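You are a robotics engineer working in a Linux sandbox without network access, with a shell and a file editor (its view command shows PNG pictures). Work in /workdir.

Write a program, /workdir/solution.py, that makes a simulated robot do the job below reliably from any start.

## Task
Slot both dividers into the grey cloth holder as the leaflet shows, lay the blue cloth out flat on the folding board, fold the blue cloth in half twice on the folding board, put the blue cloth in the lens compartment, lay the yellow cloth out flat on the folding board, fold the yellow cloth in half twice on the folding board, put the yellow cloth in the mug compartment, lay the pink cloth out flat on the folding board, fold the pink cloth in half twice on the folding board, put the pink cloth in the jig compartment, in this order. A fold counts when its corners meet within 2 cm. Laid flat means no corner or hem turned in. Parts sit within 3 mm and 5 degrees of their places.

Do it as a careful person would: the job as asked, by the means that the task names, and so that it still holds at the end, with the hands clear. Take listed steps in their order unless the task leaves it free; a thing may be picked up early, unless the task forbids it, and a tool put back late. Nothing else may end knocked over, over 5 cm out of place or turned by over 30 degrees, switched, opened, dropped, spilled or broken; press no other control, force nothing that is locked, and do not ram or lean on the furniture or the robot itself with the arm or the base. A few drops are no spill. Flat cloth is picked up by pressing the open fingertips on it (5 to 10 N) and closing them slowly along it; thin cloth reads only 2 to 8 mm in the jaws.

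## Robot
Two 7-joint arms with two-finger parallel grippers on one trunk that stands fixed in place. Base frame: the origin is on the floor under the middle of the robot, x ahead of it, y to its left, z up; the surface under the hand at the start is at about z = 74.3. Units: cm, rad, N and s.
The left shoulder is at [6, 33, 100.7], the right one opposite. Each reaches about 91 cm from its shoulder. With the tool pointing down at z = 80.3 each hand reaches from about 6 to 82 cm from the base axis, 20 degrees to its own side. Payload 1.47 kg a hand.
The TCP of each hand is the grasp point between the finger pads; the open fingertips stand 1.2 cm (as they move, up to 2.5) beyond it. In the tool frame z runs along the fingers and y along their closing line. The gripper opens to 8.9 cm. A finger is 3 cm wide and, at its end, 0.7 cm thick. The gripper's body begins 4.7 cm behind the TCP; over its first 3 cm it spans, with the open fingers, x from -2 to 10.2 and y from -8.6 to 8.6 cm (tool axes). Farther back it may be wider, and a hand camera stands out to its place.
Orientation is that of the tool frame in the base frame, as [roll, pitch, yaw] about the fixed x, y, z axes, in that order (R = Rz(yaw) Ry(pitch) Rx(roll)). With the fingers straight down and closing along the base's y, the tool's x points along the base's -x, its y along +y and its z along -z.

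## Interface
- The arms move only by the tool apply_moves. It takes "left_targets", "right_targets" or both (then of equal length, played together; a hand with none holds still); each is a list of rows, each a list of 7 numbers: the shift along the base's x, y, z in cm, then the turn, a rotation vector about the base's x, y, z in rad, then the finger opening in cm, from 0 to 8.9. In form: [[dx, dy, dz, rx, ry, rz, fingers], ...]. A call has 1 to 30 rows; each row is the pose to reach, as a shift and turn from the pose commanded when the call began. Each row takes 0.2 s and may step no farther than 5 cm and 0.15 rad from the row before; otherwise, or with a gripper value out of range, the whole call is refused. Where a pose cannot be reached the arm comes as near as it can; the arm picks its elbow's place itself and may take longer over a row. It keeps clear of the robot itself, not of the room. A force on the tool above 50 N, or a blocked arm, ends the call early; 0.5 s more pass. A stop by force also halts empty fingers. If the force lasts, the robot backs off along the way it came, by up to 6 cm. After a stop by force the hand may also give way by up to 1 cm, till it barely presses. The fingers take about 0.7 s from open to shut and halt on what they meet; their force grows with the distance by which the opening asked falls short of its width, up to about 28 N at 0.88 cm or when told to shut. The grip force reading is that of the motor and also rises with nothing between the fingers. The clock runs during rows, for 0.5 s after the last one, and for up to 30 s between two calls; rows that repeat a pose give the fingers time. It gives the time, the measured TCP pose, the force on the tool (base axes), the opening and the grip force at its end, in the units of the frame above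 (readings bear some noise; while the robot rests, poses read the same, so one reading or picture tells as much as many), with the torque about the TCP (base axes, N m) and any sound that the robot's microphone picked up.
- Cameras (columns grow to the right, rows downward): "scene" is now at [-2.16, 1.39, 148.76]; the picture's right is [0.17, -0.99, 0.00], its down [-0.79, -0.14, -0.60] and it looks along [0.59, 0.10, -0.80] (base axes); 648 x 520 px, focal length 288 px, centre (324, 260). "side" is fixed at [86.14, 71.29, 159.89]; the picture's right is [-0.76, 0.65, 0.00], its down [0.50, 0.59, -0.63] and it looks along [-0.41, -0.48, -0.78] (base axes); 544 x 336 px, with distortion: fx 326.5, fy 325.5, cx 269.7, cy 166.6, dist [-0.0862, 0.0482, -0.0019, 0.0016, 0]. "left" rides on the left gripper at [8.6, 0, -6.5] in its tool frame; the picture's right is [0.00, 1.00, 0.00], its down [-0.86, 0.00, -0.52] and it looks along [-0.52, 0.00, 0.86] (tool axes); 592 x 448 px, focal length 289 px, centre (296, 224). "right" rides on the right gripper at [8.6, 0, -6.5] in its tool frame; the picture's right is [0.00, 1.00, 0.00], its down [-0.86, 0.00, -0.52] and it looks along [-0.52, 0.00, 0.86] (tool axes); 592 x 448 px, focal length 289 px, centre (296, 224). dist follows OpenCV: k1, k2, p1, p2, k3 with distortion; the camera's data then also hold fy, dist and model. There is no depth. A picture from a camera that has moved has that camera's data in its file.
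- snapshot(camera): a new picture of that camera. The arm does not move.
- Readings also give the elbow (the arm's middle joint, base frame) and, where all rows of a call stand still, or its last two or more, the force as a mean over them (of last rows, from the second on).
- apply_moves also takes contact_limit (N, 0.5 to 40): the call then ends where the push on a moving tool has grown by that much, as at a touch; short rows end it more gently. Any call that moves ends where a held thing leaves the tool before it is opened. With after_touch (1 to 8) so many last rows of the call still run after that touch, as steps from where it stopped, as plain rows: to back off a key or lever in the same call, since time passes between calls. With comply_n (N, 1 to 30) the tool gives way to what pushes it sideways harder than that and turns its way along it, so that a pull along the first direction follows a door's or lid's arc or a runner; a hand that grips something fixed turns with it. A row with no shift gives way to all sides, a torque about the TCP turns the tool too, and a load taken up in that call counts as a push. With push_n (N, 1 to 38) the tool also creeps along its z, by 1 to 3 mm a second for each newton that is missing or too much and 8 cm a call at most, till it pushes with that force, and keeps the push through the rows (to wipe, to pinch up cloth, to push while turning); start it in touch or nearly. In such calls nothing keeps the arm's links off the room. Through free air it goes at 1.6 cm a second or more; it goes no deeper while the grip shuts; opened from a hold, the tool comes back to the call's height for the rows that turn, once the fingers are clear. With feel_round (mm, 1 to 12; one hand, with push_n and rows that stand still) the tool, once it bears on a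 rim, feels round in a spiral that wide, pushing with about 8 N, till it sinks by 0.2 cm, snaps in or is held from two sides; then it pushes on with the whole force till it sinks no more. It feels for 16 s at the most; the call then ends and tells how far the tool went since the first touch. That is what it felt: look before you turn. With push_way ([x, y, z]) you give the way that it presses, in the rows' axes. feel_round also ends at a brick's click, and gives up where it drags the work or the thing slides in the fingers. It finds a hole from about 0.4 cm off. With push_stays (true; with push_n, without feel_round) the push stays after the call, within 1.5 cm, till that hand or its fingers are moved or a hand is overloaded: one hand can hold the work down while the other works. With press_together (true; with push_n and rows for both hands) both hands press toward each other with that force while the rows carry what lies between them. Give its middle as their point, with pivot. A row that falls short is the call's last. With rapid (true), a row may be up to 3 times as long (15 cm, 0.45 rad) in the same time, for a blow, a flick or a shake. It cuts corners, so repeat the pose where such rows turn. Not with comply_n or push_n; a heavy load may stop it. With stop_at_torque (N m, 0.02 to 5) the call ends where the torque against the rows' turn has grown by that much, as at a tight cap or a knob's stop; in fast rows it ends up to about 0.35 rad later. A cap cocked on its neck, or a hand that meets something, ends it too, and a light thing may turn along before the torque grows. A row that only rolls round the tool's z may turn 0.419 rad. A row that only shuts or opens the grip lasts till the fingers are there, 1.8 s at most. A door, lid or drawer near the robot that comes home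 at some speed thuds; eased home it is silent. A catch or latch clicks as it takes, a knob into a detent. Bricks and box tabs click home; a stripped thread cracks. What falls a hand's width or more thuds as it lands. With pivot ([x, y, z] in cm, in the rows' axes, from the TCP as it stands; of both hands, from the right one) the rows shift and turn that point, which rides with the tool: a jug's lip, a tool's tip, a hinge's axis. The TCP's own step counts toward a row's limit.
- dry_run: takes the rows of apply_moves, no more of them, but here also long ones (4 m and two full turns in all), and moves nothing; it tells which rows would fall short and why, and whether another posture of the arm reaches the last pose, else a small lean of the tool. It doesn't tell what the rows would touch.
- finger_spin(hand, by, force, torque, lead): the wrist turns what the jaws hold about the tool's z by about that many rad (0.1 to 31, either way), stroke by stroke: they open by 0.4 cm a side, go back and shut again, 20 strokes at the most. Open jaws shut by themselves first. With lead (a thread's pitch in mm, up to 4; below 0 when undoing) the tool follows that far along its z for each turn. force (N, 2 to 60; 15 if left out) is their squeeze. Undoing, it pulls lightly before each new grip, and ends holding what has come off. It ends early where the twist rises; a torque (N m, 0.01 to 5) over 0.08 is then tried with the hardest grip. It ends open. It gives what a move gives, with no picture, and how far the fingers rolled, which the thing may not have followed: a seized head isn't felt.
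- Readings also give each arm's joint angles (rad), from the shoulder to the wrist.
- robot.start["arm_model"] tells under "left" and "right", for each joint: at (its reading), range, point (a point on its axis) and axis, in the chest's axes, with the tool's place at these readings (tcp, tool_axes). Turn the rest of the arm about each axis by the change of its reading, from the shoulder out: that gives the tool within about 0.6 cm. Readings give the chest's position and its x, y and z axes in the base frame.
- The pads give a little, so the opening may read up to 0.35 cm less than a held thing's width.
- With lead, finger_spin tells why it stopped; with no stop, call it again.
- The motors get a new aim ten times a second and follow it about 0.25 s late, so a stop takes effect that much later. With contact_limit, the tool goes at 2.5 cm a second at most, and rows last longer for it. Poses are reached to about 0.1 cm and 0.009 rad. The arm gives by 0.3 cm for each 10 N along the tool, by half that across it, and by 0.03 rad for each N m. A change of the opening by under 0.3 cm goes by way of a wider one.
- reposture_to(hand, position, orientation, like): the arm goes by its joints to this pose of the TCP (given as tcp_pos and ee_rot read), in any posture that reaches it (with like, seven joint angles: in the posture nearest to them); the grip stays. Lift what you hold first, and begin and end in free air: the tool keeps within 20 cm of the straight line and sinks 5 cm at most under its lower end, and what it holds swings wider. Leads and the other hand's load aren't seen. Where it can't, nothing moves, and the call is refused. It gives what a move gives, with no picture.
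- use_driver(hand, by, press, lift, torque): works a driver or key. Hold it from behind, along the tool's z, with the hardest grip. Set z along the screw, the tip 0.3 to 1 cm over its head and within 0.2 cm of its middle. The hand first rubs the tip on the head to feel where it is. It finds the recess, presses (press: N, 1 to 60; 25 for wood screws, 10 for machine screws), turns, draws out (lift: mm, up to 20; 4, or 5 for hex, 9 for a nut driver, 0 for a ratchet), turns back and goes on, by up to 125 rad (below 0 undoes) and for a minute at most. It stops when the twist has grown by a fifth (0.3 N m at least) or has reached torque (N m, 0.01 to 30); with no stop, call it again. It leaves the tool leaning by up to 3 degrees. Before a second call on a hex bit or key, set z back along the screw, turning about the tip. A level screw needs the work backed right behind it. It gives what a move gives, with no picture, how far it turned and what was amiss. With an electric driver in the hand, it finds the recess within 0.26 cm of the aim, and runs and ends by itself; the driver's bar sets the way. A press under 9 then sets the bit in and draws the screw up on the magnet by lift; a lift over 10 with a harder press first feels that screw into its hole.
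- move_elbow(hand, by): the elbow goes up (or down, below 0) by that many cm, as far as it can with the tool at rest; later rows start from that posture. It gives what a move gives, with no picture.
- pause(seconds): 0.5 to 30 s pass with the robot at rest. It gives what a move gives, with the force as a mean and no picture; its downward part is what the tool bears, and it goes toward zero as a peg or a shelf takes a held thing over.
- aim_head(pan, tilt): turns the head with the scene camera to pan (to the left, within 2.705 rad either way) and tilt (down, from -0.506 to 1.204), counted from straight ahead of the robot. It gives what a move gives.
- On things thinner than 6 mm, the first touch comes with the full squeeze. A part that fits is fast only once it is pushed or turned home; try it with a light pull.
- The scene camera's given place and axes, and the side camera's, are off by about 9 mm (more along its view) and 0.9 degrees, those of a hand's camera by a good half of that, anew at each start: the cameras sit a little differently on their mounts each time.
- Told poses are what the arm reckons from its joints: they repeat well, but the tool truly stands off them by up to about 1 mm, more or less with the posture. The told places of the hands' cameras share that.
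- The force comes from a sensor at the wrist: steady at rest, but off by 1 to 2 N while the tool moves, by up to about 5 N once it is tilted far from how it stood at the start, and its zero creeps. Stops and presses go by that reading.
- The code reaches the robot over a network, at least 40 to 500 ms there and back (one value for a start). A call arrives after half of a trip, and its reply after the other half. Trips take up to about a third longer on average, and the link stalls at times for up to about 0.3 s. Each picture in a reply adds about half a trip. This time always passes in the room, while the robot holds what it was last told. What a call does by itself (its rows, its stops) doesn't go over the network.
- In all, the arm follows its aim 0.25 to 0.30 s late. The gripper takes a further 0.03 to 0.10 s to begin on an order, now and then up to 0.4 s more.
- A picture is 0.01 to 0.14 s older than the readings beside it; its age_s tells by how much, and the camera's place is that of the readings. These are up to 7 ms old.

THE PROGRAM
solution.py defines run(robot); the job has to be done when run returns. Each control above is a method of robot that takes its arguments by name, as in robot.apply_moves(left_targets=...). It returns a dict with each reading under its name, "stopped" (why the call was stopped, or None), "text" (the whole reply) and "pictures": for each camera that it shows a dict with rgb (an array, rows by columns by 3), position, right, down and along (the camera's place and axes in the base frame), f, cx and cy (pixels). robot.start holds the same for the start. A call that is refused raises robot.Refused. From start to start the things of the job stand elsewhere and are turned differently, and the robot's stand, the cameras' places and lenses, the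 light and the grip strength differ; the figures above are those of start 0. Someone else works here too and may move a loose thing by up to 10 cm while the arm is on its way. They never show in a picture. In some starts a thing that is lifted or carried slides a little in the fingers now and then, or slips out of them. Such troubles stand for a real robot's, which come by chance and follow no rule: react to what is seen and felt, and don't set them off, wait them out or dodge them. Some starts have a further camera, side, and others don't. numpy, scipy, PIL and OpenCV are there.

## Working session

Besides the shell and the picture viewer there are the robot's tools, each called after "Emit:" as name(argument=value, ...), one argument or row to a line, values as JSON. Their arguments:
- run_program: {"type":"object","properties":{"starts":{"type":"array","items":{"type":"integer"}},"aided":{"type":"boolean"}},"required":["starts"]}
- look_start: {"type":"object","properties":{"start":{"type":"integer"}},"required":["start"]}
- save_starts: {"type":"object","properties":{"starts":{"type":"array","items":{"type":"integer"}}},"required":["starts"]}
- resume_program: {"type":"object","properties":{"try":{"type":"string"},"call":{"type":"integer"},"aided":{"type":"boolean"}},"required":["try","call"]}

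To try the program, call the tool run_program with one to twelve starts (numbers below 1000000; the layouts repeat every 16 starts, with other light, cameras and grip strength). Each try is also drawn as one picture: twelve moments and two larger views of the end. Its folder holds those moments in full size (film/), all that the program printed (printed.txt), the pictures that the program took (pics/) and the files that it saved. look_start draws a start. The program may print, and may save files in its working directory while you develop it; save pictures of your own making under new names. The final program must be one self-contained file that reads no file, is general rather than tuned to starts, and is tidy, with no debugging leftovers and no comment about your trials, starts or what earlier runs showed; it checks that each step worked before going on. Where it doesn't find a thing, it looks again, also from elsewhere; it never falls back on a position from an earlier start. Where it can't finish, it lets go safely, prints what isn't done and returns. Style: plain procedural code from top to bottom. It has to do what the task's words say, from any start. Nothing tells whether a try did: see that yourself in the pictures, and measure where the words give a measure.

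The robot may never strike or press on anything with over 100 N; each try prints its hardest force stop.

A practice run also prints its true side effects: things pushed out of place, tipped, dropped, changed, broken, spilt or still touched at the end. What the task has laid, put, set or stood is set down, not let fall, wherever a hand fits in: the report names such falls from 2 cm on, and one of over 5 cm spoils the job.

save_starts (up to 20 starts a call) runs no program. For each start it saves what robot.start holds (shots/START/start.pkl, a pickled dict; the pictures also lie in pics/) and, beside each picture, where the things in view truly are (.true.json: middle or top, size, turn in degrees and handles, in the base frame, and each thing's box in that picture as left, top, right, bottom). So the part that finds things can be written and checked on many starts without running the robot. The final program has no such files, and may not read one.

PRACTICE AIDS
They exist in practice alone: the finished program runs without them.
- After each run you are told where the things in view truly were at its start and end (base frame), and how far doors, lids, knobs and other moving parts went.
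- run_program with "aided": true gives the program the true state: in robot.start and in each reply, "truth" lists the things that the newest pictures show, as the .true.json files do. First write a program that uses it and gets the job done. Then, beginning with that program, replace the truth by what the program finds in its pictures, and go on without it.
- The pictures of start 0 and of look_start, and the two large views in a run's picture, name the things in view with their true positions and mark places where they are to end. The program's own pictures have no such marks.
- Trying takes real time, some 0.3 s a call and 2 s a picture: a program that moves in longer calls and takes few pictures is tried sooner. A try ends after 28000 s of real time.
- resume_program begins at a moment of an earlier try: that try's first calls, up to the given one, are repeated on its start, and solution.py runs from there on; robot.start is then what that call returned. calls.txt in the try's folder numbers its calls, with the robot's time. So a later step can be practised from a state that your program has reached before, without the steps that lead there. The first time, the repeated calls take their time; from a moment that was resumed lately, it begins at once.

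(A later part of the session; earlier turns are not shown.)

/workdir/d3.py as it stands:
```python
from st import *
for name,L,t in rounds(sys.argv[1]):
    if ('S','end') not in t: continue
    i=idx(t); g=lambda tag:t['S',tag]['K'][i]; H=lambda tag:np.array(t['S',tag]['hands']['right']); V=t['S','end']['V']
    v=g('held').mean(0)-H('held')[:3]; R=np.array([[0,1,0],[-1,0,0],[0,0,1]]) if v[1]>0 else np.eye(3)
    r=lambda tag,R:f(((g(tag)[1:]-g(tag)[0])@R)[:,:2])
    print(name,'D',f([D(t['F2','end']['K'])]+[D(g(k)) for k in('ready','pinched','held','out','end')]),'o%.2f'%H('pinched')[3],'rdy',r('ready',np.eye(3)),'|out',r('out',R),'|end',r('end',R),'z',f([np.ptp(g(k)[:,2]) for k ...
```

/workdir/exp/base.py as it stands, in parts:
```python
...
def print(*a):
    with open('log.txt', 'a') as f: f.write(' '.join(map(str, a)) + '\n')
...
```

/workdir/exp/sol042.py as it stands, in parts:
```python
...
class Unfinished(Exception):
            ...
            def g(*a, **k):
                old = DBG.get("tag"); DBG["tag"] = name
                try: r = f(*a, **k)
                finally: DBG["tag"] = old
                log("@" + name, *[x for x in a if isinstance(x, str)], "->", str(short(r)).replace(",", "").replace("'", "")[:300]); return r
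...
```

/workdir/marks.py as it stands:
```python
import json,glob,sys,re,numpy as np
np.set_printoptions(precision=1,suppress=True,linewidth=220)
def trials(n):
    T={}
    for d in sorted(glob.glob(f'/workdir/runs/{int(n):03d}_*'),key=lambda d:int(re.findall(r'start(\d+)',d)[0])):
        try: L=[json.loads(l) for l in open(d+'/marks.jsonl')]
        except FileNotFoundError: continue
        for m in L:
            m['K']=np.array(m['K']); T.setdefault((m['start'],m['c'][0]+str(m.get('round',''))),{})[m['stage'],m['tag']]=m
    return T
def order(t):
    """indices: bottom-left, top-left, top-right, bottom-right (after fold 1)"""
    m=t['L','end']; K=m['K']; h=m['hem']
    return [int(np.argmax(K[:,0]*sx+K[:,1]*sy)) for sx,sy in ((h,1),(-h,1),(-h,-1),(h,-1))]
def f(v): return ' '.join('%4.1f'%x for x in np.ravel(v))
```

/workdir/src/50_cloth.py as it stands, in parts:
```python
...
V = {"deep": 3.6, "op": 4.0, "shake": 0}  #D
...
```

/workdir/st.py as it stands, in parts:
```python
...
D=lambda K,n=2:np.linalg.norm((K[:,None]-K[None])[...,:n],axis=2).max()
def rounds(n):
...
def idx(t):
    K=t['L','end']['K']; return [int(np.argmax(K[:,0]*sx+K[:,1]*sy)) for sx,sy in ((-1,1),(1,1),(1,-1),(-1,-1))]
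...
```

View /workdir/view/a.png

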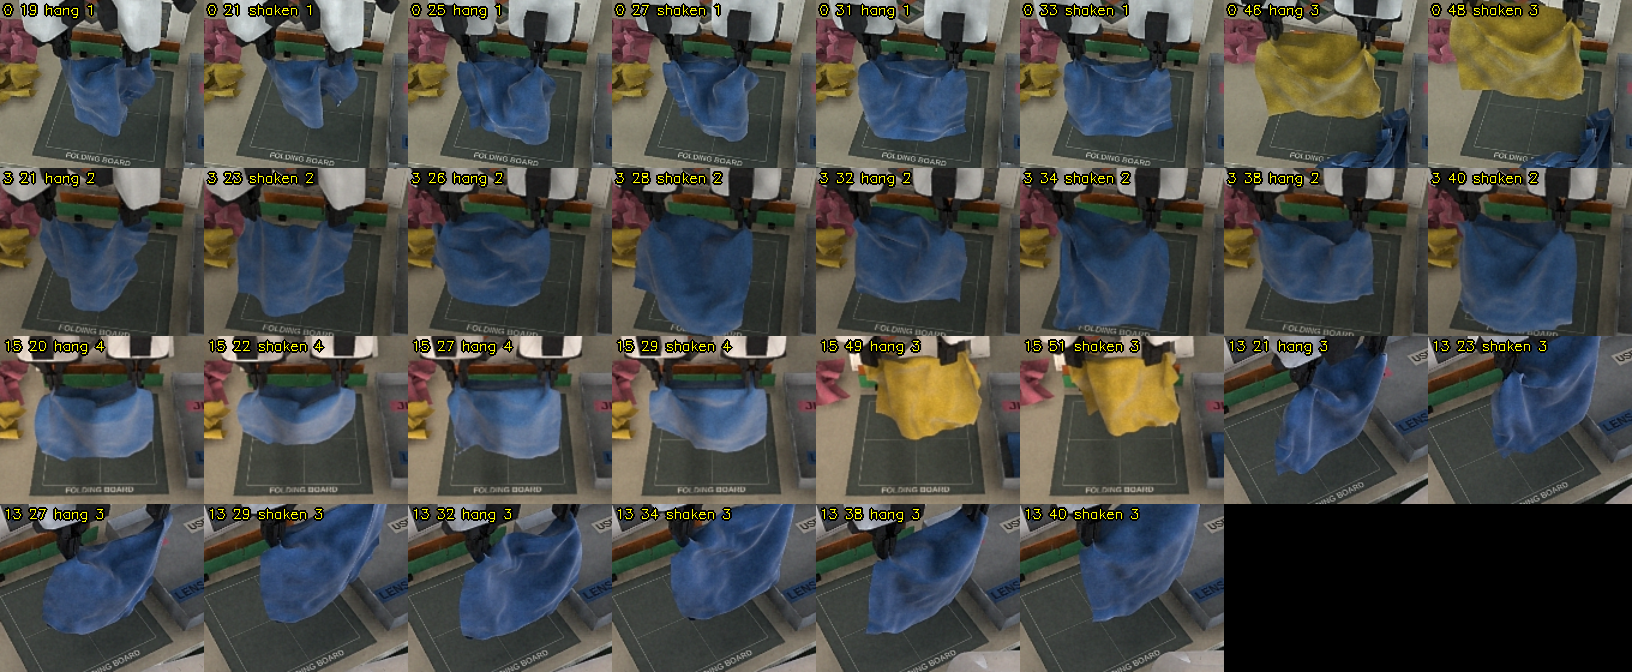

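```bash
cd /workdir
python3 d3.py 046 misses | cut -c1-220; cat d2.py; python3 d2.py 046 | cut -c1-220; grep -l "joint 1 at its end" runs/046_*/log.txt; grep -h "@edge\|scoop\|take" runs/046_start2/log.txt | tail -22 | cut -c1-170
```

```text
  1b0 D  1.5  1.3  0.9  0.9  1.8  1.8 o0.49 rdy  0.0 -0.6  0.5  0.1  1.1  0.0 |out  0.7 -0.8  1.3 -0.1  1.8 -0.4 |end  0.7 -0.7  1.3  0.0  1.8 -0.4 z  0.9  0.8 0 p31
  2b0 D  1.0  3.0  1.8  1.8  3.2  4.6 o0.95 rdy -0.5 -1.9 -1.3 -1.1 -2.9 -0.8 |out -1.8  0.6 -1.0  1.3 -0.9  3.1 |end -1.8  0.5 -0.9  1.1 -1.1  4.5 z  0.0  0.0 2 p45
  5b0 D  1.4  1.6  1.6  1.5  2.1  2.2 o0.45 rdy  0.5  0.1  0.0 -0.5 -0.5  1.0 |out  2.1 -0.3  1.7 -1.1  1.0  0.6 |end  2.2 -0.3  1.7 -1.1  1.0  0.6 z  1.1  1.1 0 p34
  6b0 D  0.7  1.3  0.8  0.8  0.8  0.8 o0.47 rdy -0.7 -0.1 -0.5 -0.5 -1.3 -0.2 |out  0.0 -0.2  0.2 -0.6 -0.6 -0.4 |end  0.1 -0.1  0.2 -0.6 -0.5 -0.3 z  0.8  0.7 0 p35
  7b0 D  1.0  1.1  1.1  0.8  1.1  1.2 o0.48 rdy -0.4  0.1  0.2 -0.1 -0.6  0.6 |out  0.5 -0.2  1.0 -0.3  0.1  0.3 |end  0.5 -0.2  1.0 -0.2  0.0  0.4 z  1.0  0.9 0 p36
 10b0 D  1.7  1.6  1.8  1.8  2.0  1.9 o0.44 rdy -0.3  0.7  0.1 -0.8 -0.2  0.5 |out -1.2  0.8 -0.5 -1.1 -0.9  0.3 |end -1.2  0.8 -0.5 -1.0 -0.9  0.4 z  0.7  0.6 0 p34
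 14b0 D  2.9  2.6  2.4  2.7  3.0  3.1 o0.47 rdy -0.2 -0.5  1.6 -2.0  0.1 -0.5 |out  0.4 -0.3  2.3 -2.0  0.6 -0.4 |end  0.4 -0.3  2.4 -2.0  0.6 -0.3 z  1.1  0.9 0 p34
 15b1 D  1.5  1.5  1.1  1.1  1.3  1.2 o0.40 rdy -1.2 -0.1 -1.3 -0.7 -1.3  0.3 |out -0.7 -0.2 -0.9 -0.9 -0.6  0.2 |end -0.7 -0.1 -0.8 -0.9 -0.7  0.2 z  1.3  1.0 0 p42
from st import *
R=np.array([[0,1,0],[-1,0,0],[0,0,1]])
for name,L,t in rounds(sys.argv[1]):
    if ('F2','end') not in t: continue
    i=idx(t); g=lambda tag:t['F2',tag]['K'][i]; H=lambda tag:np.array(t['F2',tag]['hands']['left']); a,b,c,d=np.array(t['F2','ready']['V']['fig'])
    r=lambda tag:f(g(tag)[2:]-g(tag)[0])
    print(name,'b',f(b[0]),'rdy',f(g('ready')[2:,[0,2]]),'|grip',f((g('pinched')[2:]-H('pinched')[:3])[:,[0,2]]),'o%.2f'%H('pinched')[3],'|held',f((g('held')[2:]-H('held')[:3])[:,[0,2]]),'|out',r('out'),'|end',r('end'),'p%d'%t['F2','pinched']['pic'])
  1b0 b -21.2 rdy -19.9 -0.1 -21.1 -0.7 |grip -1.3  1.7 -2.2  1.6 o0.29 |held  1.6  1.5  1.2  2.3 |out  0.0  0.8  0.8  0.1  1.6  1.2 |end -0.1  0.8  0.5  0.0  1.5  1.0 p27
  2b0 b -21.7 rdy -19.9 -0.2 -21.2 -1.3 |grip -1.4  0.3 -2.6  1.4 o0.28 |held  1.0  0.7  1.1  2.2 |out  0.0 -0.1  0.5  0.3  0.4  1.3 |end  0.0 -0.1  0.3  0.3  0.4  1.2 p31
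  5b0 b -20.3 rdy -19.9 -0.3 -20.1 -1.2 |grip -2.0  1.8 -2.7 -0.1 o0.28 |held  2.0  1.8  1.1  1.3 |out  0.4  0.0  0.5 -1.0  0.4  1.1 |end  0.4  0.1  0.4 -0.9  0.5  1.0 p29
  6b0 b -20.9 rdy -20.5 -0.4 -21.0 -1.1 |grip -2.0  1.5 -2.7  1.1 o0.28 |held  2.4  1.7  2.0  1.8 |out  0.5  0.1  0.3  0.2 -0.4  0.7 |end  0.6  0.2  0.3  0.2 -0.4  0.7 p30
  7b0 b -21.3 rdy -20.9 -0.8 -21.2 -1.2 |grip -2.5  1.8 -3.0  0.9 o0.24 |held  2.3  2.1  1.9  1.9 |out  0.0  0.4  0.6 -0.7 -0.2  1.0 |end  0.0  0.4  0.5 -0.7 -0.3  0.9 p32
 10b0 b -20.2 rdy -20.3 -0.3 -20.2 -0.7 |grip -2.6  0.8 -2.2  0.4 o0.28 |held  2.1  1.6  1.0  1.8 |out  0.9  0.1  0.0 -0.5 -0.1  0.8 |end  0.9  0.2 -0.1 -0.5  0.0  0.7 p30
 14b0 b -21.4 rdy -20.0 -0.1 -21.1 -1.2 |grip -1.7  0.3 -2.8  0.9 o0.31 |held  0.2  1.4  0.1  2.6 |out  1.6  2.1  1.6  0.3  0.9  1.6 |end  2.0  2.1  0.3  0.4  0.7  0.9 p30
 15b1 b -20.2 rdy -19.8 -0.1 -20.3 -0.5 |grip  1.0  3.6 -1.8  1.3 o0.29 |held  3.1  0.1  0.7  2.0 |out  0.5 -1.3  0.0 -0.4 -1.0  1.1 |end  0.6 -1.4  0.0 -0.4 -1.0  1.0 p38
runs/046_start0/log.txt
  #202 [scoop>take] t=419.8 | r [21.46, -12.99, 78.65, 1.57, 0.63, 0.0] F=[0.4, 0.2, 0.4] o=7.59 g=0.0
  #203 [scoop>take] t=422.7 | r [21.13, -13.01, 76.19, 1.58, 0.62, 0.0] F=[0.2, 0.3, 0.6] o=7.59 g=0.1 !! right hand out of reach, approached as far as the arm can: row 7
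  #204 [scoop>take] t=425.1 | r [25.23, -13.15, 76.44, 1.57, 0.61, 0.0] F=[0.0, 0.1, 0.5] o=7.59 g=0.1
  #205 [scoop>take] t=427.9 | r [22.1, -13.11, 75.01, 1.57, 0.62, 0.0] F=[1.0, -0.1, 3.5] o=0.81 g=24.5
  #206 photo p040 right z scoop
  #207 [scoop>take] t=430.0 | r [22.8, -13.1, 76.08, 1.57, 0.62, -0.0] F=[0.3, 0.2, 0.6] o=2.35 g=0.0
  #208 [scoop>take] t=431.8 | r [22.08, -13.02, 75.02, 1.57, 0.62, 0.0] F=[1.0, 0.1, 3.6] o=0.81 g=23.0
  #209 photo p041 right z scoop
  #210 [scoop>take] t=434.0 | r [22.8, -13.11, 76.04, 1.57, 0.62, -0.0] F=[0.1, 0.0, 0.6] o=2.35 g=0.0
  #211 [scoop>take] t=436.3 | r [22.14, -13.04, 75.01, 1.58, 0.62, 0.0] F=[1.0, -0.1, 4.4] o=0.81 g=27.5
  #212 photo p042 right z scoop
  #213 [scoop>take] t=438.5 | r [22.83, -13.14, 76.02, 1.57, 0.62, 0.0] F=[0.2, 0.4, 0.3] o=2.35 g=0.0
  #214 [scoop>take] t=442.7 | r [21.38, -13.08, 78.5, 1.57, 0.62, -0.0] F=[0.4, 0.2, 0.5] o=7.64 g=0.0
  #215 [scoop>take] t=443.8 | r [28.81, -13.04, 81.58, 1.57, 0.62, 0.0] F=[0.3, 0.4, 0.3] o=7.64 g=0.1
@edge -0.06 [0.38, -0.32] [[-23.0, 17.3], [-21.3, 5.6], [-9.0, 5.0], [-9.8, 18.5]]
@edge -0.01 [0.01, -0.35] [[-22.3, 17.9], [-21.3, 5.8], [-9.0, 4.6], [-9.1, 18.2]]
  #227 [scoop>park] t=466.2 | l [36.89, 14.51, 104.29, -0.54, -0.01, -0.01] F=[-0.9, 0.3, 0.4] o=8.79 g=0.1
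  #228 [scoop>take] t=470.9 | r [21.58, -13.09, 78.57, 1.58, 0.62, -0.0] F=[0.3, 0.5, 0.2] o=7.64 g=0.2
  #229 [scoop>take] t=472.9 | r [21.47, -13.09, 75.94, 1.57, 0.61, -0.0] F=[0.4, 0.2, 0.6] o=7.64 g=0.2 !! right hand out of reach, approached as far as the arm can: row 
  #230 [scoop>take] t=475.3 | r [25.42, -13.07, 76.52, 1.57, 0.63, 0.0] F=[0.0, 0.1, 0.6] o=7.64 g=0.2
  #231 [scoop>take] t=478.6 | r [22.3, -13.01, 75.01, 1.57, 0.62, 0.0] F=[0.4, 0.2, 2.6] o=0.95 g=28.1
  #232 photo p045 right z scoop
```

```bash
cd /workdir; cat > d4.py <<'E'
from st import *
# corner offsets from K0 in packet frame: u = outward over the hem side, v = outward over the open end
A=[]
for n in sys.argv[1].split(','):
  for name,L,t in rounds(n):
    if ('F2','end') not in t or t['L','end']['open']<0.98: continue
    i=idx(t); K=t['F1','end']['K'][i]; f1=np.array([(K[1]-K[0])[:2],(K[2]-K[3])[:2]*[1,-1]])
    K=t['F2','end']['K'][i]; a=(K[1:]-K[0])[:,[1,0]]*[-1,1]; b=a*np.nan; s=''; z=np.nan
    if ('S','end') in t:
        v=t['S','held']['K'].mean(0)-t['S','held']['hands']['right'][:3]; K=t['S','end']['K'][i]; d=(K[1:]-K[0])[:,:2]
        b=-d if v[1]<0 else d[:,::-1]*[1,-1]; s=' D %.1f o%.2f'%(D(K),t['S','pinched']['hands']['right'][3])
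    print(n,name,'F1',f(f1),'|F2',f(a),'D %.1f'%D(t['F2','end']['K']),'|S-F2',f(b-a),s,*[L[-1]['V'].get(k) for k in sys.argv[2:]]); A.append(np.concatenate([f1,a,b-a,b]).ravel())
A=np.array(A); m=np.nanmedian(A,0); print('median',f(m)); print('mad   ',f(1.48*np.nanmedian(abs(A-m),0)))
E
python3 d4.py 42,45,46
```

```text
42   0b0 F1 -0.9  0.4 -0.3 -0.8 |F2 -1.0  0.4 -0.4 -0.2 -0.1 -0.8 D 1.5 |S-F2 -0.9  1.2 -0.9  0.8 -0.7  1.3  D 2.5 o0.32
42   0y0 F1 -0.4 -0.3 -0.7 -0.3 |F2  0.3 -1.0 -1.3  1.7 -0.0 -0.3 D 3.1 |S-F2  nan  nan  nan  nan  nan  nan 
42   1b0 F1  0.1 -0.5 -0.6 -1.2 |F2  0.2 -0.4 -0.4  0.5  0.4  0.3 D 1.1 |S-F2 -0.6 -0.8 -0.6 -0.8 -0.5 -0.5  D 1.3 o0.43
42   1y0 F1 -0.4 -0.3 -0.1 -0.2 |F2 -0.6 -0.3 -0.0 -0.2 -0.0 -0.8 D 0.8 |S-F2  0.0  0.1 -0.3  0.0  0.7 -0.3  D 1.6 o0.43
42   1p1 F1 -0.1  0.1 -0.5 -0.5 |F2 -0.2  0.1 -0.2  0.8  0.5  0.4 D 0.8 |S-F2 -0.0  0.1 -0.1 -0.1  0.4 -0.3  D 1.3 o0.43
42   2b0 F1 -0.5  0.9 -0.2 -1.1 |F2 -0.3  0.8 -0.2  0.7  0.2  0.6 D 0.9 |S-F2 -0.1  0.0 -0.5  0.0 -0.1 -0.4  D 1.0 o0.76
42   2y0 F1 -0.2  0.9 -0.2 -1.4 |F2 -0.2  0.8 -0.7  0.8 -0.2  0.8 D 1.1 |S-F2 -0.2  0.2 -0.0 -0.0  0.2 -0.2  D 1.1 o0.45
42   3b0 F1 -0.3 -0.1  0.0 -0.5 |F2 -0.3 -0.1 -0.0 -0.1  0.1 -0.9 D 0.9 |S-F2  0.1  0.0  0.0  0.2  0.3 -0.1  D 1.2 o0.40
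42   3y0 F1  0.7 -0.6 -1.4 -0.0 |F2  0.7 -0.6 -0.3 -3.0  0.8 -0.9 D 3.0 |S-F2 -0.1  0.0  0.1  0.3  0.8 -0.4  D 2.7 o0.84
42   3p0 F1  0.2 -0.7 -0.2 -1.1 |F2 -0.1 -0.4 -0.1  0.1  0.5 -0.3 D 0.7 |S-F2 -0.1  0.4 -0.4  0.3 -0.2  0.1  D 1.0 o0.44
42   6b0 F1  0.6  0.5 -0.9 -0.2 |F2  0.6  0.9 -0.2  1.4  1.0  0.4 D 1.6 |S-F2 -0.2  0.1  0.1  0.2  0.2 -0.2  D 1.9 o0.40
42   8b0 F1 -0.3 -0.5 -0.3  0.2 |F2 -0.2 -0.6 -0.6  0.0 -0.2 -1.2 D 1.3 |S-F2 -0.3  0.1 -0.8  0.6 -0.5  0.4  D 1.6 o0.47
42  10b0 F1 -0.3  0.4  0.6 -1.0 |F2 -0.2  0.3 -0.5  0.3 -0.9  0.2 D 0.9 |S-F2  0.6 -0.2  0.2  0.8  0.5  1.0  D 1.4 o0.44
42  11b1 F1 -0.4 -0.6 -0.6  0.2 |F2 -0.4 -0.5 -0.8 -0.5 -0.1 -1.0 D 1.0 |S-F2  5.1  0.7  0.7  2.9  0.8 -1.6  D 5.3 o0.84
42  13b0 F1 -0.8  0.2 -0.2 -0.6 |F2 -0.2 -0.8 -1.1  0.6 -5.8 -7.1 D 9.2 |S-F2  nan  nan  nan  nan  nan  nan 
42  15b0 F1 -0.6  1.0 -0.3 -0.9 |F2 -0.7  0.8 -0.3  1.0  0.1  1.1 D 1.1 |S-F2 -0.1  0.3 -0.3  0.4  0.4  0.3  D 1.5 o0.43
45  97b0 F1  0.1 -3.8  0.5 -0.1 |F2 -0.0 -4.2 -1.0  0.0 -1.3 -0.8 D 4.3 |S-F2 -0.6 -0.6  0.1  0.4  0.4  0.2  D 5.2 o0.39
45 100y0 F1  0.7  0.3 -0.2 -0.7 |F2  0.8  0.3  0.6 -1.1  1.5 -1.6 D 2.2 |S-F2  nan  nan  nan  nan  nan  nan 
45 105b0 F1 -0.4  0.8  1.2 -1.2 |F2 -0.5  0.8  0.8 -0.9 -0.4 -0.4 D 2.1 |S-F2 -1.4  0.7 -2.0  0.8 -1.8  0.5  D 2.4 o0.46
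45 106b0 F1  0.5  0.5  0.2 -0.8 |F2  1.7 -0.5  0.5 -0.8  0.6 -0.5 D 1.8 |S-F2 -0.5  0.3 -0.3 -0.1 -0.5  0.3  D 1.2 o0.52
45 106y0 F1 -0.4 -0.8  0.3  0.5 |F2  1.2 -1.4  0.1 -0.4 -0.7 -2.1 D 2.2 |S-F2 -0.4  0.7 -0.9  1.2 -1.5  1.5  D 3.0 o0.37
45 106p0 F1  0.5 -0.2 -0.2 -0.4 |F2  0.5 -0.2  0.6 -0.2  1.1 -0.8 D 1.4 |S-F2  nan  nan  nan  nan  nan  nan 
45 109b0 F1 -0.1 -0.2  0.4 -0.3 |F2 -0.1 -0.2 -0.0 -2.2 -0.4 -2.9 D 2.9 |S-F2  0.1  0.0  0.4 -0.7  0.6  0.0  D 2.9 o0.37
45 109y0 F1  1.5 -0.5  0.3  0.1 |F2  1.5 -0.6  0.5 -1.3  0.6 -2.7 D 2.8 |S-F2 -0.8  1.8 -2.4  4.4 -0.8  2.8  D 3.6 o0.37
45 111b0 F1  0.4  0.3 -0.1 -0.6 |F2  0.8 -0.2 -0.0  0.5  0.6 -0.5 D 1.2 |S-F2 -0.8  0.3 -0.8  0.4 -0.7  0.5  D 1.2 o0.43
46   1b0 F1  0.0  0.6  1.1 -1.2 |F2 -0.1  0.6 -0.8 -0.1 -1.5  0.0 D 1.5 |S-F2 -0.6  0.1 -0.5  0.1 -0.3  0.4  D 1.8 o0.49
46   2b0 F1  0.0  1.0  0.8 -1.6 |F2 -0.0  1.0  0.1  0.0 -0.4  0.3 D 1.0 |S-F2  1.8 -1.5  0.8 -1.1  1.5 -4.8  D 4.6 o0.95
46   5b0 F1 -0.6  0.2  0.7 -0.5 |F2 -0.7 -0.1 -0.1  0.4 -0.5 -0.9 D 1.4 |S-F2 -1.5  0.4 -1.6  0.7 -0.5  0.3  D 2.2 o0.45
46   6b0 F1  0.0  0.3 -0.2 -0.6 |F2  0.1  0.2 -0.2  0.6  0.4  0.2 D 0.7 |S-F2 -0.2 -0.1  0.0 -0.0  0.1  0.1  D 0.8 o0.47
46   7b0 F1  0.2 -0.1 -0.5 -0.4 |F2  0.2 -0.2 -0.4  0.0  0.3 -0.7 D 1.0 |S-F2 -0.7  0.4 -0.6  0.2 -0.3  0.3  D 1.2 o0.48
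46  10b0 F1  0.2 -0.5  0.2 -0.0 |F2  0.3 -0.7 -0.2  0.9 -0.0 -0.5 D 1.7 |S-F2  0.9 -0.1  0.7  0.1  0.9  0.1  D 1.9 o0.44
46  14b0 F1 -0.2  0.6  0.1 -1.3 |F2 -0.0  0.4 -2.1  2.0 -0.7  0.4 D 2.9 |S-F2 -0.4 -0.1 -0.3  0.0  0.1 -0.1  D 3.1 o0.47
46  15b1 F1  0.9  0.4  0.6 -0.5 |F2  1.3  0.0  1.4  0.6  1.0 -0.4 D 1.5 |S-F2 -0.6  0.1 -0.6  0.3 -0.3  0.2  D 1.2 o0.40
median -0.1  0.2 -0.2 -0.5  0.0 -0.2 -0.2  0.0  0.0 -0.5 -0.2  0.1 -0.3  0.2  0.1  0.1 -0.2  0.1 -0.6  0.6  0.1 -0.2
mad     0.4  0.6  0.6  0.6  0.4  0.6  0.4  0.9  0.7  0.7  0.4  0.3  0.6  0.3  0.7  0.4  0.7  0.9  0.7  0.7  0.9  0.6
```

```bash
cd /workdir; cat > d5.py <<'E'
from st import *
A=[]
print('           seen-true Lxy Rxy     | bottom moved after servo | top-hand at servo   | top end - held hand  | err     top')
for n in sys.argv[1].split(','):
  for name,L,t in rounds(n):
    if ('F1','end') not in t or t['L','end']['open']<0.98: continue
    i=idx(t); g=lambda tag:t['F1',tag]['K'][i][:,:2]; H=lambda tag:np.array([t['F1',tag]['hands'][h][:2] for h in('left','right')]); V=t['F1','servo']['V']
    r=[np.array([V['seen_left'],V['seen_right']])-g('servo')[[0,3]],(g('end')-g('servo'))[[0,3]],g('servo')[1:3]-H('servo'),g('end')[1:3]-H('held'),g('end')[1:3]-g('end')[[0,3]]]
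    print(n,name,' | '.join(f(x) for x in r),t['F1','end']['top'],'w%.1f'%(g('servo')[0,1]-g('servo')[3,1])); A.append(np.ravel(r))
A=np.array(A); m=np.nanmedian(A,0); print('median  ',' | '.join(map(f,m.reshape(-1,4)))); print('mad     ',' | '.join(map(f,(1.48*np.nanmedian(abs(A-m),0)).reshape(-1,4))))
E
python3 d5.py 42,45,46
```

```text
           seen-true Lxy Rxy     | bottom moved after servo | top-hand at servo   | top end - held hand  | err     top
42   0b0  0.0 -0.4  0.3 -1.1 |  1.2  0.1  1.6 -1.7 |  2.1  0.7  1.6 -0.8 |  2.3  5.2  2.1 -3.7 | -0.9  0.4 -0.3  0.8 1.5 w23.6
42   0y0  1.2  0.3 -0.1 -0.1 |  2.9 -0.2  0.8 -1.5 |  2.2  0.6  1.3 -1.5 |  2.7  3.5  1.9 -5.8 | -0.4 -0.3 -0.7  0.3 1.6 w24.8
42   1b0  0.1 -0.2 -0.1 -0.1 |  0.2  0.8  0.4 -0.2 |  1.7  0.9  1.6 -0.6 |  1.5  4.1  1.8 -3.4 |  0.1 -0.5 -0.6  1.2 1.5 w24.4
42   1y0  0.1 -0.2 -0.0 -0.1 |  0.5  0.4  0.3 -0.2 |  1.8  0.8  1.5 -0.4 |  1.7  5.1  1.8 -4.1 | -0.4 -0.3 -0.1  0.2 1.4 w25.2
42   1p1  1.6 -0.6 -0.0 -0.1 |  1.5  2.6  0.8  0.6 |  1.7  0.5  1.7 -0.5 |  1.3  6.0  2.1 -3.3 | -0.1  0.1 -0.5  0.5 1.3 w23.9
42   2b0 -0.6  0.2  0.0  0.3 |  0.1  0.9  0.4 -0.1 |  2.1  1.2  1.4 -0.1 |  1.6  6.1  2.1 -3.4 | -0.5  0.9 -0.2  1.1 1.7 w24.9
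42   2y0 -0.0 -0.2 -0.2 -0.1 |  0.4  0.2  0.6 -0.2 |  2.1  0.7  1.8 -0.5 |  1.6  5.8  2.4 -3.5 | -0.2  0.9 -0.2  1.4 1.9 w25.6
42   3b0 -0.0 -0.1 -0.1 -0.0 |  0.7  0.5  0.5 -0.1 |  1.9  0.4  1.5 -0.9 |  2.0  5.2  2.2 -3.6 | -0.3 -0.1  0.0  0.5 1.5 w25.1
42   3y0 -0.0 -0.1 -0.4 -0.1 | -0.2  1.7  0.5 -0.2 |  2.0  0.7  1.3 -0.3 |  1.8  4.8  1.3 -4.2 |  0.7 -0.6 -1.4  0.0 1.8 w23.9
42   3p0 -0.0 -0.1 -0.2  0.2 |  0.0  0.9  0.2  0.0 |  1.8  0.9  1.8 -0.7 |  1.9  4.3  1.8 -3.8 |  0.2 -0.7 -0.2  1.1 1.4 w25.2
42   4b0 -0.2  0.3 -0.1  0.1 |  1.4  3.0  1.3  2.2 |  2.2  0.1  1.7 -1.0 |  3.1  4.9  2.4 -3.0 |  0.2 -1.6 -1.0 -0.5 1.8 w24.3
42   6b0 -0.3  0.0 -0.2 -0.2 |  0.1  0.1  1.0 -0.6 |  2.1  0.6  1.8 -0.7 |  2.5  4.0  2.0 -4.7 |  0.6  0.5 -0.9  0.2 1.5 w24.0
42   6y0 -0.0  0.0 -0.2  0.0 |  0.2  0.9  0.2 -0.1 |  1.9  1.2  1.8 -0.7 |  1.0  5.5  2.8 -3.4 | -0.2 -0.3  0.3  0.4 3.0 w24.7
42   8b0 -0.1 -0.2 -0.1  0.1 |  0.5 -0.4  0.3 -0.8 |  1.8  0.7  2.0 -0.6 |  2.3  3.8  1.3 -5.4 | -0.3 -0.5 -0.3 -0.2 1.4 w25.2
42  10b0 -0.0 -0.1 -0.0  0.1 |  0.6 -0.1 -0.2 -0.4 |  2.0  1.1  1.7 -0.4 |  2.0  5.2  2.0 -3.9 | -0.3  0.4  0.6  1.0 1.5 w25.6
42  11b1  0.1 -0.1 -0.4 -0.9 |  0.6  0.2  1.5 -1.1 |  1.6  0.7  2.2  0.1 |  2.1  4.4  2.6 -4.8 | -0.4 -0.6 -0.6 -0.2 1.5 w24.3
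42  13b0 -0.2 -0.1 -0.1 -0.4 |  0.5  0.4  1.6 -1.6 |  1.4  0.7  2.3  0.5 |  1.8  4.4  2.8 -4.5 | -0.8  0.2 -0.2  0.6 1.4 w23.5
42  15b0 -0.2  0.0 -0.0  0.1 |  0.7  1.3  0.6  0.3 |  2.0  0.5  1.7 -0.5 |  1.8  6.1  2.1 -3.6 | -0.6  1.0 -0.3  0.9 1.4 w24.7
45  97b0  0.1 -0.2  0.1  0.2 | -0.1  0.3  0.4  0.2 |  1.3  0.3  1.8 -0.9 |  0.9  1.9  2.5 -3.7 |  0.1 -3.8  0.5  0.1 2.5 w25.7
45 100y0 -0.2  0.0 -0.0  0.2 | -0.3 -0.1  0.5 -0.7 |  2.0  0.5  0.7 -1.5 |  2.2  4.7  1.4 -4.8 |  0.7  0.3 -0.2  0.7 2.5 w25.5
45 105b0 -0.1 -0.1  0.0  0.1 |  0.4 -0.1 -0.3 -0.6 |  1.3  0.7  1.8 -0.7 |  1.7  5.2  1.9 -3.8 | -0.4  0.8  1.2  1.2 1.5 w25.1
45 106b0 -0.3  0.2 -0.1  0.2 | -0.3  0.8  0.1  0.0 |  2.1  0.4  1.7 -0.6 |  1.7  6.1  1.8 -3.6 |  0.5  0.5  0.2  0.8 2.5 w25.3
45 106y0 -0.6  0.4 -0.1  0.2 |  0.4  0.8  0.2 -0.4 |  1.8  0.8  1.8 -0.8 |  1.9  4.6  1.9 -4.7 | -0.4 -0.8  0.3 -0.5 2.6 w24.6
45 106p0 -0.2 -0.0 -0.1  0.3 | -0.2  1.1  0.7  1.0 |  1.9  0.7  1.8 -0.8 |  1.8  5.9  2.0 -3.5 |  0.5 -0.2 -0.2  0.4 1.4 w26.0
45 109b0 -0.1  0.0  0.3  0.3 |  0.4  0.3  0.7 -0.6 |  1.7  0.7  1.9 -0.7 |  2.1  4.0  1.8 -5.0 | -0.1 -0.2  0.4  0.3 1.3 w24.8
45 109y0 -0.0 -0.1 -0.1  0.1 | -0.3  0.6  0.4 -0.6 |  2.6  1.0  1.3 -1.8 |  2.6  4.6  2.2 -5.0 |  1.5 -0.5  0.3 -0.1 1.9 w24.8
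45 111b0 -0.1 -0.0 -0.2 -0.1 | -0.1  1.3  0.5  0.0 |  2.0  0.6  1.9 -0.5 |  1.6  5.7  2.0 -3.6 |  0.4  0.3 -0.1  0.6 1.7 w24.5
46   1b0  0.0 -0.1 -0.1 -0.2 |  1.0  0.2 -0.4 -0.4 |  2.6  0.8  1.8 -0.5 |  2.8  5.2  1.6 -4.0 |  0.0  0.6  1.1  1.2 1.9 w25.3
46   2b0 -0.2  0.0  0.2  0.3 |  0.1  1.4  0.2 -0.1 |  2.1  0.7  1.7 -0.6 |  1.5  5.9  2.3 -3.5 |  0.0  1.0  0.8  1.6 1.7 w24.7
46   5b0 -0.3 -0.1  0.0  0.2 |  0.3  0.5  0.0 -0.4 |  1.9  0.9  1.8 -0.8 |  1.3  5.5  2.1 -3.6 | -0.6  0.2  0.7  0.5 2.8 w24.7
46   6b0 -0.1 -0.0 -0.0 -0.0 |  0.3  0.9  0.8  0.6 |  2.0  0.6  1.8 -0.7 |  1.6  6.1  2.2 -3.6 |  0.0  0.3 -0.2  0.6 1.9 w25.8
46   7b0 -0.1  0.1 -0.2  0.0 | -0.2  1.8  0.7  1.0 |  1.9  0.5  1.6 -0.4 |  1.4  6.0  1.8 -3.4 |  0.2 -0.1 -0.5  0.4 1.5 w25.3
46  10b0 -0.1 -0.0 -0.0  0.2 |  0.1  0.1  0.0 -0.3 |  1.6  0.7  1.5 -0.8 |  1.9  4.4  1.5 -4.9 |  0.2 -0.5  0.2  0.0 1.5 w25.6
46  14b0 -0.4  0.2 -0.1  0.3 |  0.3  0.6  0.1  0.1 |  2.1  0.6  1.8 -0.7 |  1.6  5.6  1.9 -3.6 | -0.2  0.6  0.1  1.3 1.8 w25.6
46  15b1 -0.2 -0.1 -0.0  0.1 | -0.3  0.8  0.2 -0.4 |  2.2  0.4  1.8 -0.3 |  2.1  5.3  2.3 -4.6 |  0.9  0.4  0.6  0.5 1.5 w24.9
median   -0.1 -0.1 -0.1  0.1 |  0.3  0.6  0.4 -0.2 |  2.0  0.7  1.8 -0.7 |  1.8  5.2  2.0 -3.7 | -0.1  0.1 -0.2  0.5
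mad       0.2  0.1  0.1  0.2 |  0.4  0.6  0.4  0.4 |  0.2  0.2  0.1  0.2 |  0.4  1.1  0.3  0.4 |  0.4  0.6  0.6  0.6
```

```bash
cd /workdir; ls; wc -l src/*; cat mk.sh; cat src/00_head.py src/10_motion.py
```

```text
__pycache__
af.py
all.py
at.sh
cc.py
colstat.py
d1.py
d2.py
d3.py
d4.py
d40.py
d40b.py
d5.py
ed.py
exp
f1.py
f2.py
first.py
flat.py
flat2.py
hg.py
kn.py
last.sh
lg.py
looks.py
m39.py
marks.py
mk.py
mk.sh
mont.py
off.py
pics
pics.py
pid.py
pp.py
res.py
runs
s36.py
s38.py
s40.py
seq.py
shape.py
shots
sl.py
solution.py
src
src_017
src_018
src_025
src_035
src_036
src_038
src_040
src_042
src_045
st.py
stages.py
start0
t1.py
t10.py
t11.py
t2.py
t3.py
t4.py
t5.py
t6.py
t7.py
t8.py
t9.py
t_cal.py
t_cal2.py
undefined.py
view
zoom.py
zz.py
  113 src/00_head.py
  121 src/10_motion.py
   89 src/20_camera.py
  216 src/30_survey.py
  205 src/40_dividers.py
  129 src/45_outline.py
  429 src/50_cloth.py
  211 src/60_fold.py
   44 src/99_run.py
 1557 total
#!/bin/bash
cd /workdir; cat src/*.py exp/dbg.py "$@" > solution.py; python3 -m py_compile solution.py; python3 undefined.py solution.py; date
"""Slot two dividers into the cloth holder, then lay out, fold and stow three cloths.

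A hand pose is the vector (x, y, z, yaw, lean x, lean y, opening): the place of the shut
fingertips, the direction in which the hand camera stands out, the angle by which the
fingers point away from straight down, and the finger opening. Units are cm, rad and N.
"""
import contextlib
import itertools

import cv2
import numpy as np
from scipy.ndimage import gaussian_filter1d, maximum_filter1d
from scipy.optimize import least_squares
from scipy.spatial.transform import Rotation

# The robot.
HANDS = ("left", "right")
SIDE = {"left": 1, "right": -1}
OTHER = {"left": "right", "right": "left"}
TIP = 2.45              # shut fingertips beyond the TCP
WIDE = 8.9              # full finger opening
FINGER = 3.0            # width of a finger
FINGER_LINK = 5.5       # the fingers swing on links this long, and so draw back as they open
HAND_LENGTH = 27.15     # fingertips to wrist, along the tool
WRIST_OFFSET = 7.6      # tool axis to wrist
ARM_LENGTH = 64.9       # shoulder to wrist, stretched
HANDS_APART = 13.0      # least distance between the shut hands
PLATFORM = 16.1         # front edge of the plate that the arms stand on
DOWN = [0, 0, -1]
CAMERA_AT = np.array([8.6, 0.0, -6.5 - TIP])    # from the fingertips, in tool axes

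# The things.
WORK_LEVEL = 74.3       # rough height of the work surface, till it has been touched
BOARD = 32.0
BOARD_THICK = 0.3
CLOTH = 26.0
GRID = 13.23            # spacing of the white lines on the folding board
HOLDER = 34.2
HOLDER_FLOOR = 0.1      # above the top of the board
DIVIDER_LENGTH = 33.8
DIVIDER_THICK = 0.4
DIVIDER_HEIGHT = 4.5
BITE = 4.7              # from a cloth's edge to the inner finger, for a pinch
INSET = 1.6             # from the other edge to the middle of the fingers
HANG = 23.0             # of a cloth, below the fingers that hold its hem
SCOOP_ROLL = 0.62       # of the hand that grips a cloth at the table's edge
SCOOP_DEPTH = {2: 2.5, 4: 3.2}      # from the cloth's edge to those fingertips, by its layers
FLAP = 0.9              # how much farther than that the edge falls when it is turned over and let go
DIP = 0.11              # tilt at which a divider's first end goes into its slot
SLOTS = {"green": np.pi / 2, "orange": 0.0}     # in the leaflet's order, as yaw in the holder
SEARCH_PLACES = [(0, 0, 0), (0, 32, 0), (20, 32, 0), (0, 55, 0), (0, -37, 0), (20, 0, 0)]       # round the board
LABELS = {"blue": (-8.6, 8.6, 0), "yellow": (-8.6, -8.6, 0), "pink": (8.6, 8.6, 0)}
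HUES = {"blue": (214, 22), "yellow": (46, 15), "pink": (350, 22), "green": (137, 28), "orange": (21, 10)}
TINTS = {"blue": (-1, 0, 1), "yellow": (0.4, 0.6, -1.2), "pink": (1, -1.5, 0.5)}      # weights of red, green, blue


class Unfinished(Exception):
    """A step of the job could not be completed."""


# ---------------------------------------------------------------- geometry

def unit(v):
    return np.asarray(v, float) / max(np.linalg.norm(v), 1e-9)


def heading(angle):
    return np.array([np.cos(angle), np.sin(angle)])


def bearing(v):
    return np.arctan2(v[1], v[0])


def wrapped(angle, near=0.0, period=2 * np.pi):
    return near + (angle - near + period / 2) % period - period / 2


def from_frame(frame, points):
    """Base coordinates of points given in a level frame (x, y, z, yaw)."""
    return Rotation.from_euler("z", frame[3]).apply(np.array(points, float)) + frame[:3]


def into_frame(frame, points):
    return Rotation.from_euler("z", -frame[3]).apply(np.array(points, float) - frame[:3])


def pose(xy, z, yaw, lean=(0.0, 0.0), opening=0.0):
    return np.array([xy[0], xy[1], z, yaw, lean[0], lean[1], opening], float)


def changed(q, xy=None, z=None, yaw=None, lean=None, opening=None, by=None):
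    q = np.array(q, float)
    for where, value in ((slice(0, 2), xy), (2, z), (3, yaw), (slice(4, 6), lean), (6, opening)):
        if value is not None:
            q[where] = value
    if by is not None:
        q[:len(by)] += by
    return q


def tool_axes(q):
    turn = Rotation.from_rotvec([q[5], -q[4], 0]) * Rotation.from_euler("z", q[3])
    return turn.as_matrix() * [1, -1, -1]


def pose_of(tip, axes, near_yaw, opening):
    down = axes[:, 2]
    lean = unit(down[:2]) * np.arctan2(np.hypot(*down[:2]), -down[2])
    out = Rotation.from_rotvec([-lean[1], lean[0], 0]).apply(axes[:, 0].copy())
    return pose(tip, tip[2], wrapped(bearing(out), near_yaw), lean, opening)


# ---------------------------------------------------------------- moving

def connect(robot):
    """The record of all that is known of the robot and the things."""
    start = robot.start
    job = {"robot": robot, "pose": {}, "aim": {}, "shoulder": {}, "mount": {}}
    job["opening"] = {h: min(start[h + "_opening"], WIDE) for h in HANDS}
    for hand in HANDS:
        joint = np.array(start["arm_model"][hand]["point"][0])
        job["shoulder"][hand] = start["chest position"] + joint @ np.array(start["chest axes"])
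    take_readings(job, start)
    return job


def take_readings(job, reply):
    job["reply"] = reply
    for hand in HANDS:
        axes = Rotation.from_euler("xyz", reply[hand + "_ee_rot"]).as_matrix()
        tip = reply[hand + "_tcp_pos"] + TIP * axes[:, 2]
        near = azimuth(job, hand, tip) + SIDE[hand] * reply[hand + "_joint angles"][6]
        job["pose"][hand] = pose_of(tip, axes, near, job["opening"][hand])
    return reply


def azimuth(job, hand, point):
    """Direction from the shoulder to a point: the yaw at which the wrist is in mid range."""
    return bearing(np.asarray(point)[:2] - job["shoulder"][hand][:2])


def stretch(job, hand, q):
    """Distance from the shoulder to the wrist at a pose."""
    down = tool_axes(q)[:, 2]
    span = q[:3] - HAND_LENGTH * down - job["shoulder"][hand]
    along = span @ down
    return np.hypot(along, np.linalg.norm(span - along * down) - WRIST_OFFSET)


def within_reach(job, hand, q):
    """The pose, leaning no more than the arm needs to get there."""
    q = np.array(q, float)
    for _ in range(25):
        if stretch(job, hand, q) < ARM_LENGTH - 2.5:
            break
        q[4:6] += 0.03 * heading(azimuth(job, hand, q))
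    return q


def fell_short(reply):
    return bool(reply["stopped"]) or "out of reach" in reply["text"]


def send(job, rows, **options):
    for hand in rows:
        job["opening"][hand] = rows[hand][-1][6]
        job["aim"].pop(hand, None)
    targets = {h + "_targets": np.array(rows[h], float).tolist() for h in rows}
    return take_readings(job, job["robot"].apply_moves(**targets, **options))


def row_between(start, end):
    first, last = tool_axes(start), tool_axes(end)
    shift = end[:3] - start[:3] - TIP * (last - first)[:, 2]
    return [*shift, *Rotation.from_matrix(last @ first.T).as_rotvec(), np.clip(end[6], 0, WIDE)]


def commanded(job, hand):
    """The pose that the hand was last told to take, as far as that is known."""
    return job["aim"].get(hand, job["pose"][hand])


def move(job, ways, step=4.3, turn=0.13, hold=0, **options):
    """Take each hand through its poses, in time with the other. True if it got to the end."""
    ways = {h: np.vstack([commanded(job, h), way]) for h, way in ways.items()}
    legs = np.diff(np.array(list(ways.values())), axis=1)
    counts = np.maximum(np.linalg.norm(legs[..., :3], axis=2) / step,
                        np.linalg.norm(legs[..., 3:6], axis=2) / turn).max(axis=0)
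    times = [i + k / n for i, n in enumerate(counts.astype(int) + 1) for k in range(1, n + 1)]
    times += times[-1:] * hold
    for part in np.array_split(times, (len(times) + 29) // 30):
        poses = {h: np.transpose([np.interp(part, range(len(way)), c) for c in way.T]) for h, way in ways.items()}
        rows = {h: [row_between(commanded(job, h), q) for q in poses[h]] for h in ways}
        if fell_short(send(job, rows, **options)):
            return False
        for hand in ways:
            lag = job["pose"][hand] - poses[hand][-1]
            if np.abs(lag[:3]).max() < 0.25 and np.abs(lag[3:6]).max() < 0.025:
                job["aim"][hand] = poses[hand][-1] + 0.4 * lag
    return True


def set_fingers(job, hands, opening, rows=1, **options):
    """Open or shut the fingers evenly over some rows, with the arms at rest."""
    steps = {h: np.linspace(job["opening"][h], opening, rows + 1)[1:] for h in hands}
    return send(job, {h: [[0] * 6 + [w] for w in steps[h]] for h in hands}, **options)


def touch_down(job, hand, lowest, force=3.0, step=0.25):
    """Lower the hand till it meets something. The fingertips' height then, or None."""
    if move(job, {hand: changed(commanded(job, hand), z=lowest)}, step=step, contact_limit=force):
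        return None
    return job["pose"][hand][2]


def rise(job, hands, z, **options):
    move(job, {h: changed(commanded(job, h), z=max(z, job["pose"][h][2])) for h in hands}, **options)


def untwist(job, hand):
    """Bring an arm that has wound itself up back to its plain posture, with the hand where it is."""
    joints = job["reply"][hand + "_joint angles"]
    if abs(joints[2]) > 1.2 or abs(joints[4]) > 1.2:
        q = job["pose"][hand]
        ahead = azimuth(job, hand, q)
        like = [ahead, 0, 0, joints[3], 0, abs(joints[5]), SIDE[hand] * (q[3] - ahead)]
        with contextlib.suppress(job["robot"].Refused):
            take_readings(job, job["robot"].reposture_to(
                hand=hand, position=job["reply"][hand + "_tcp_pos"], orientation=job["reply"][hand + "_ee_rot"],
                like=[float(angle) for angle in like]))
            job["aim"].pop(hand, None)
```

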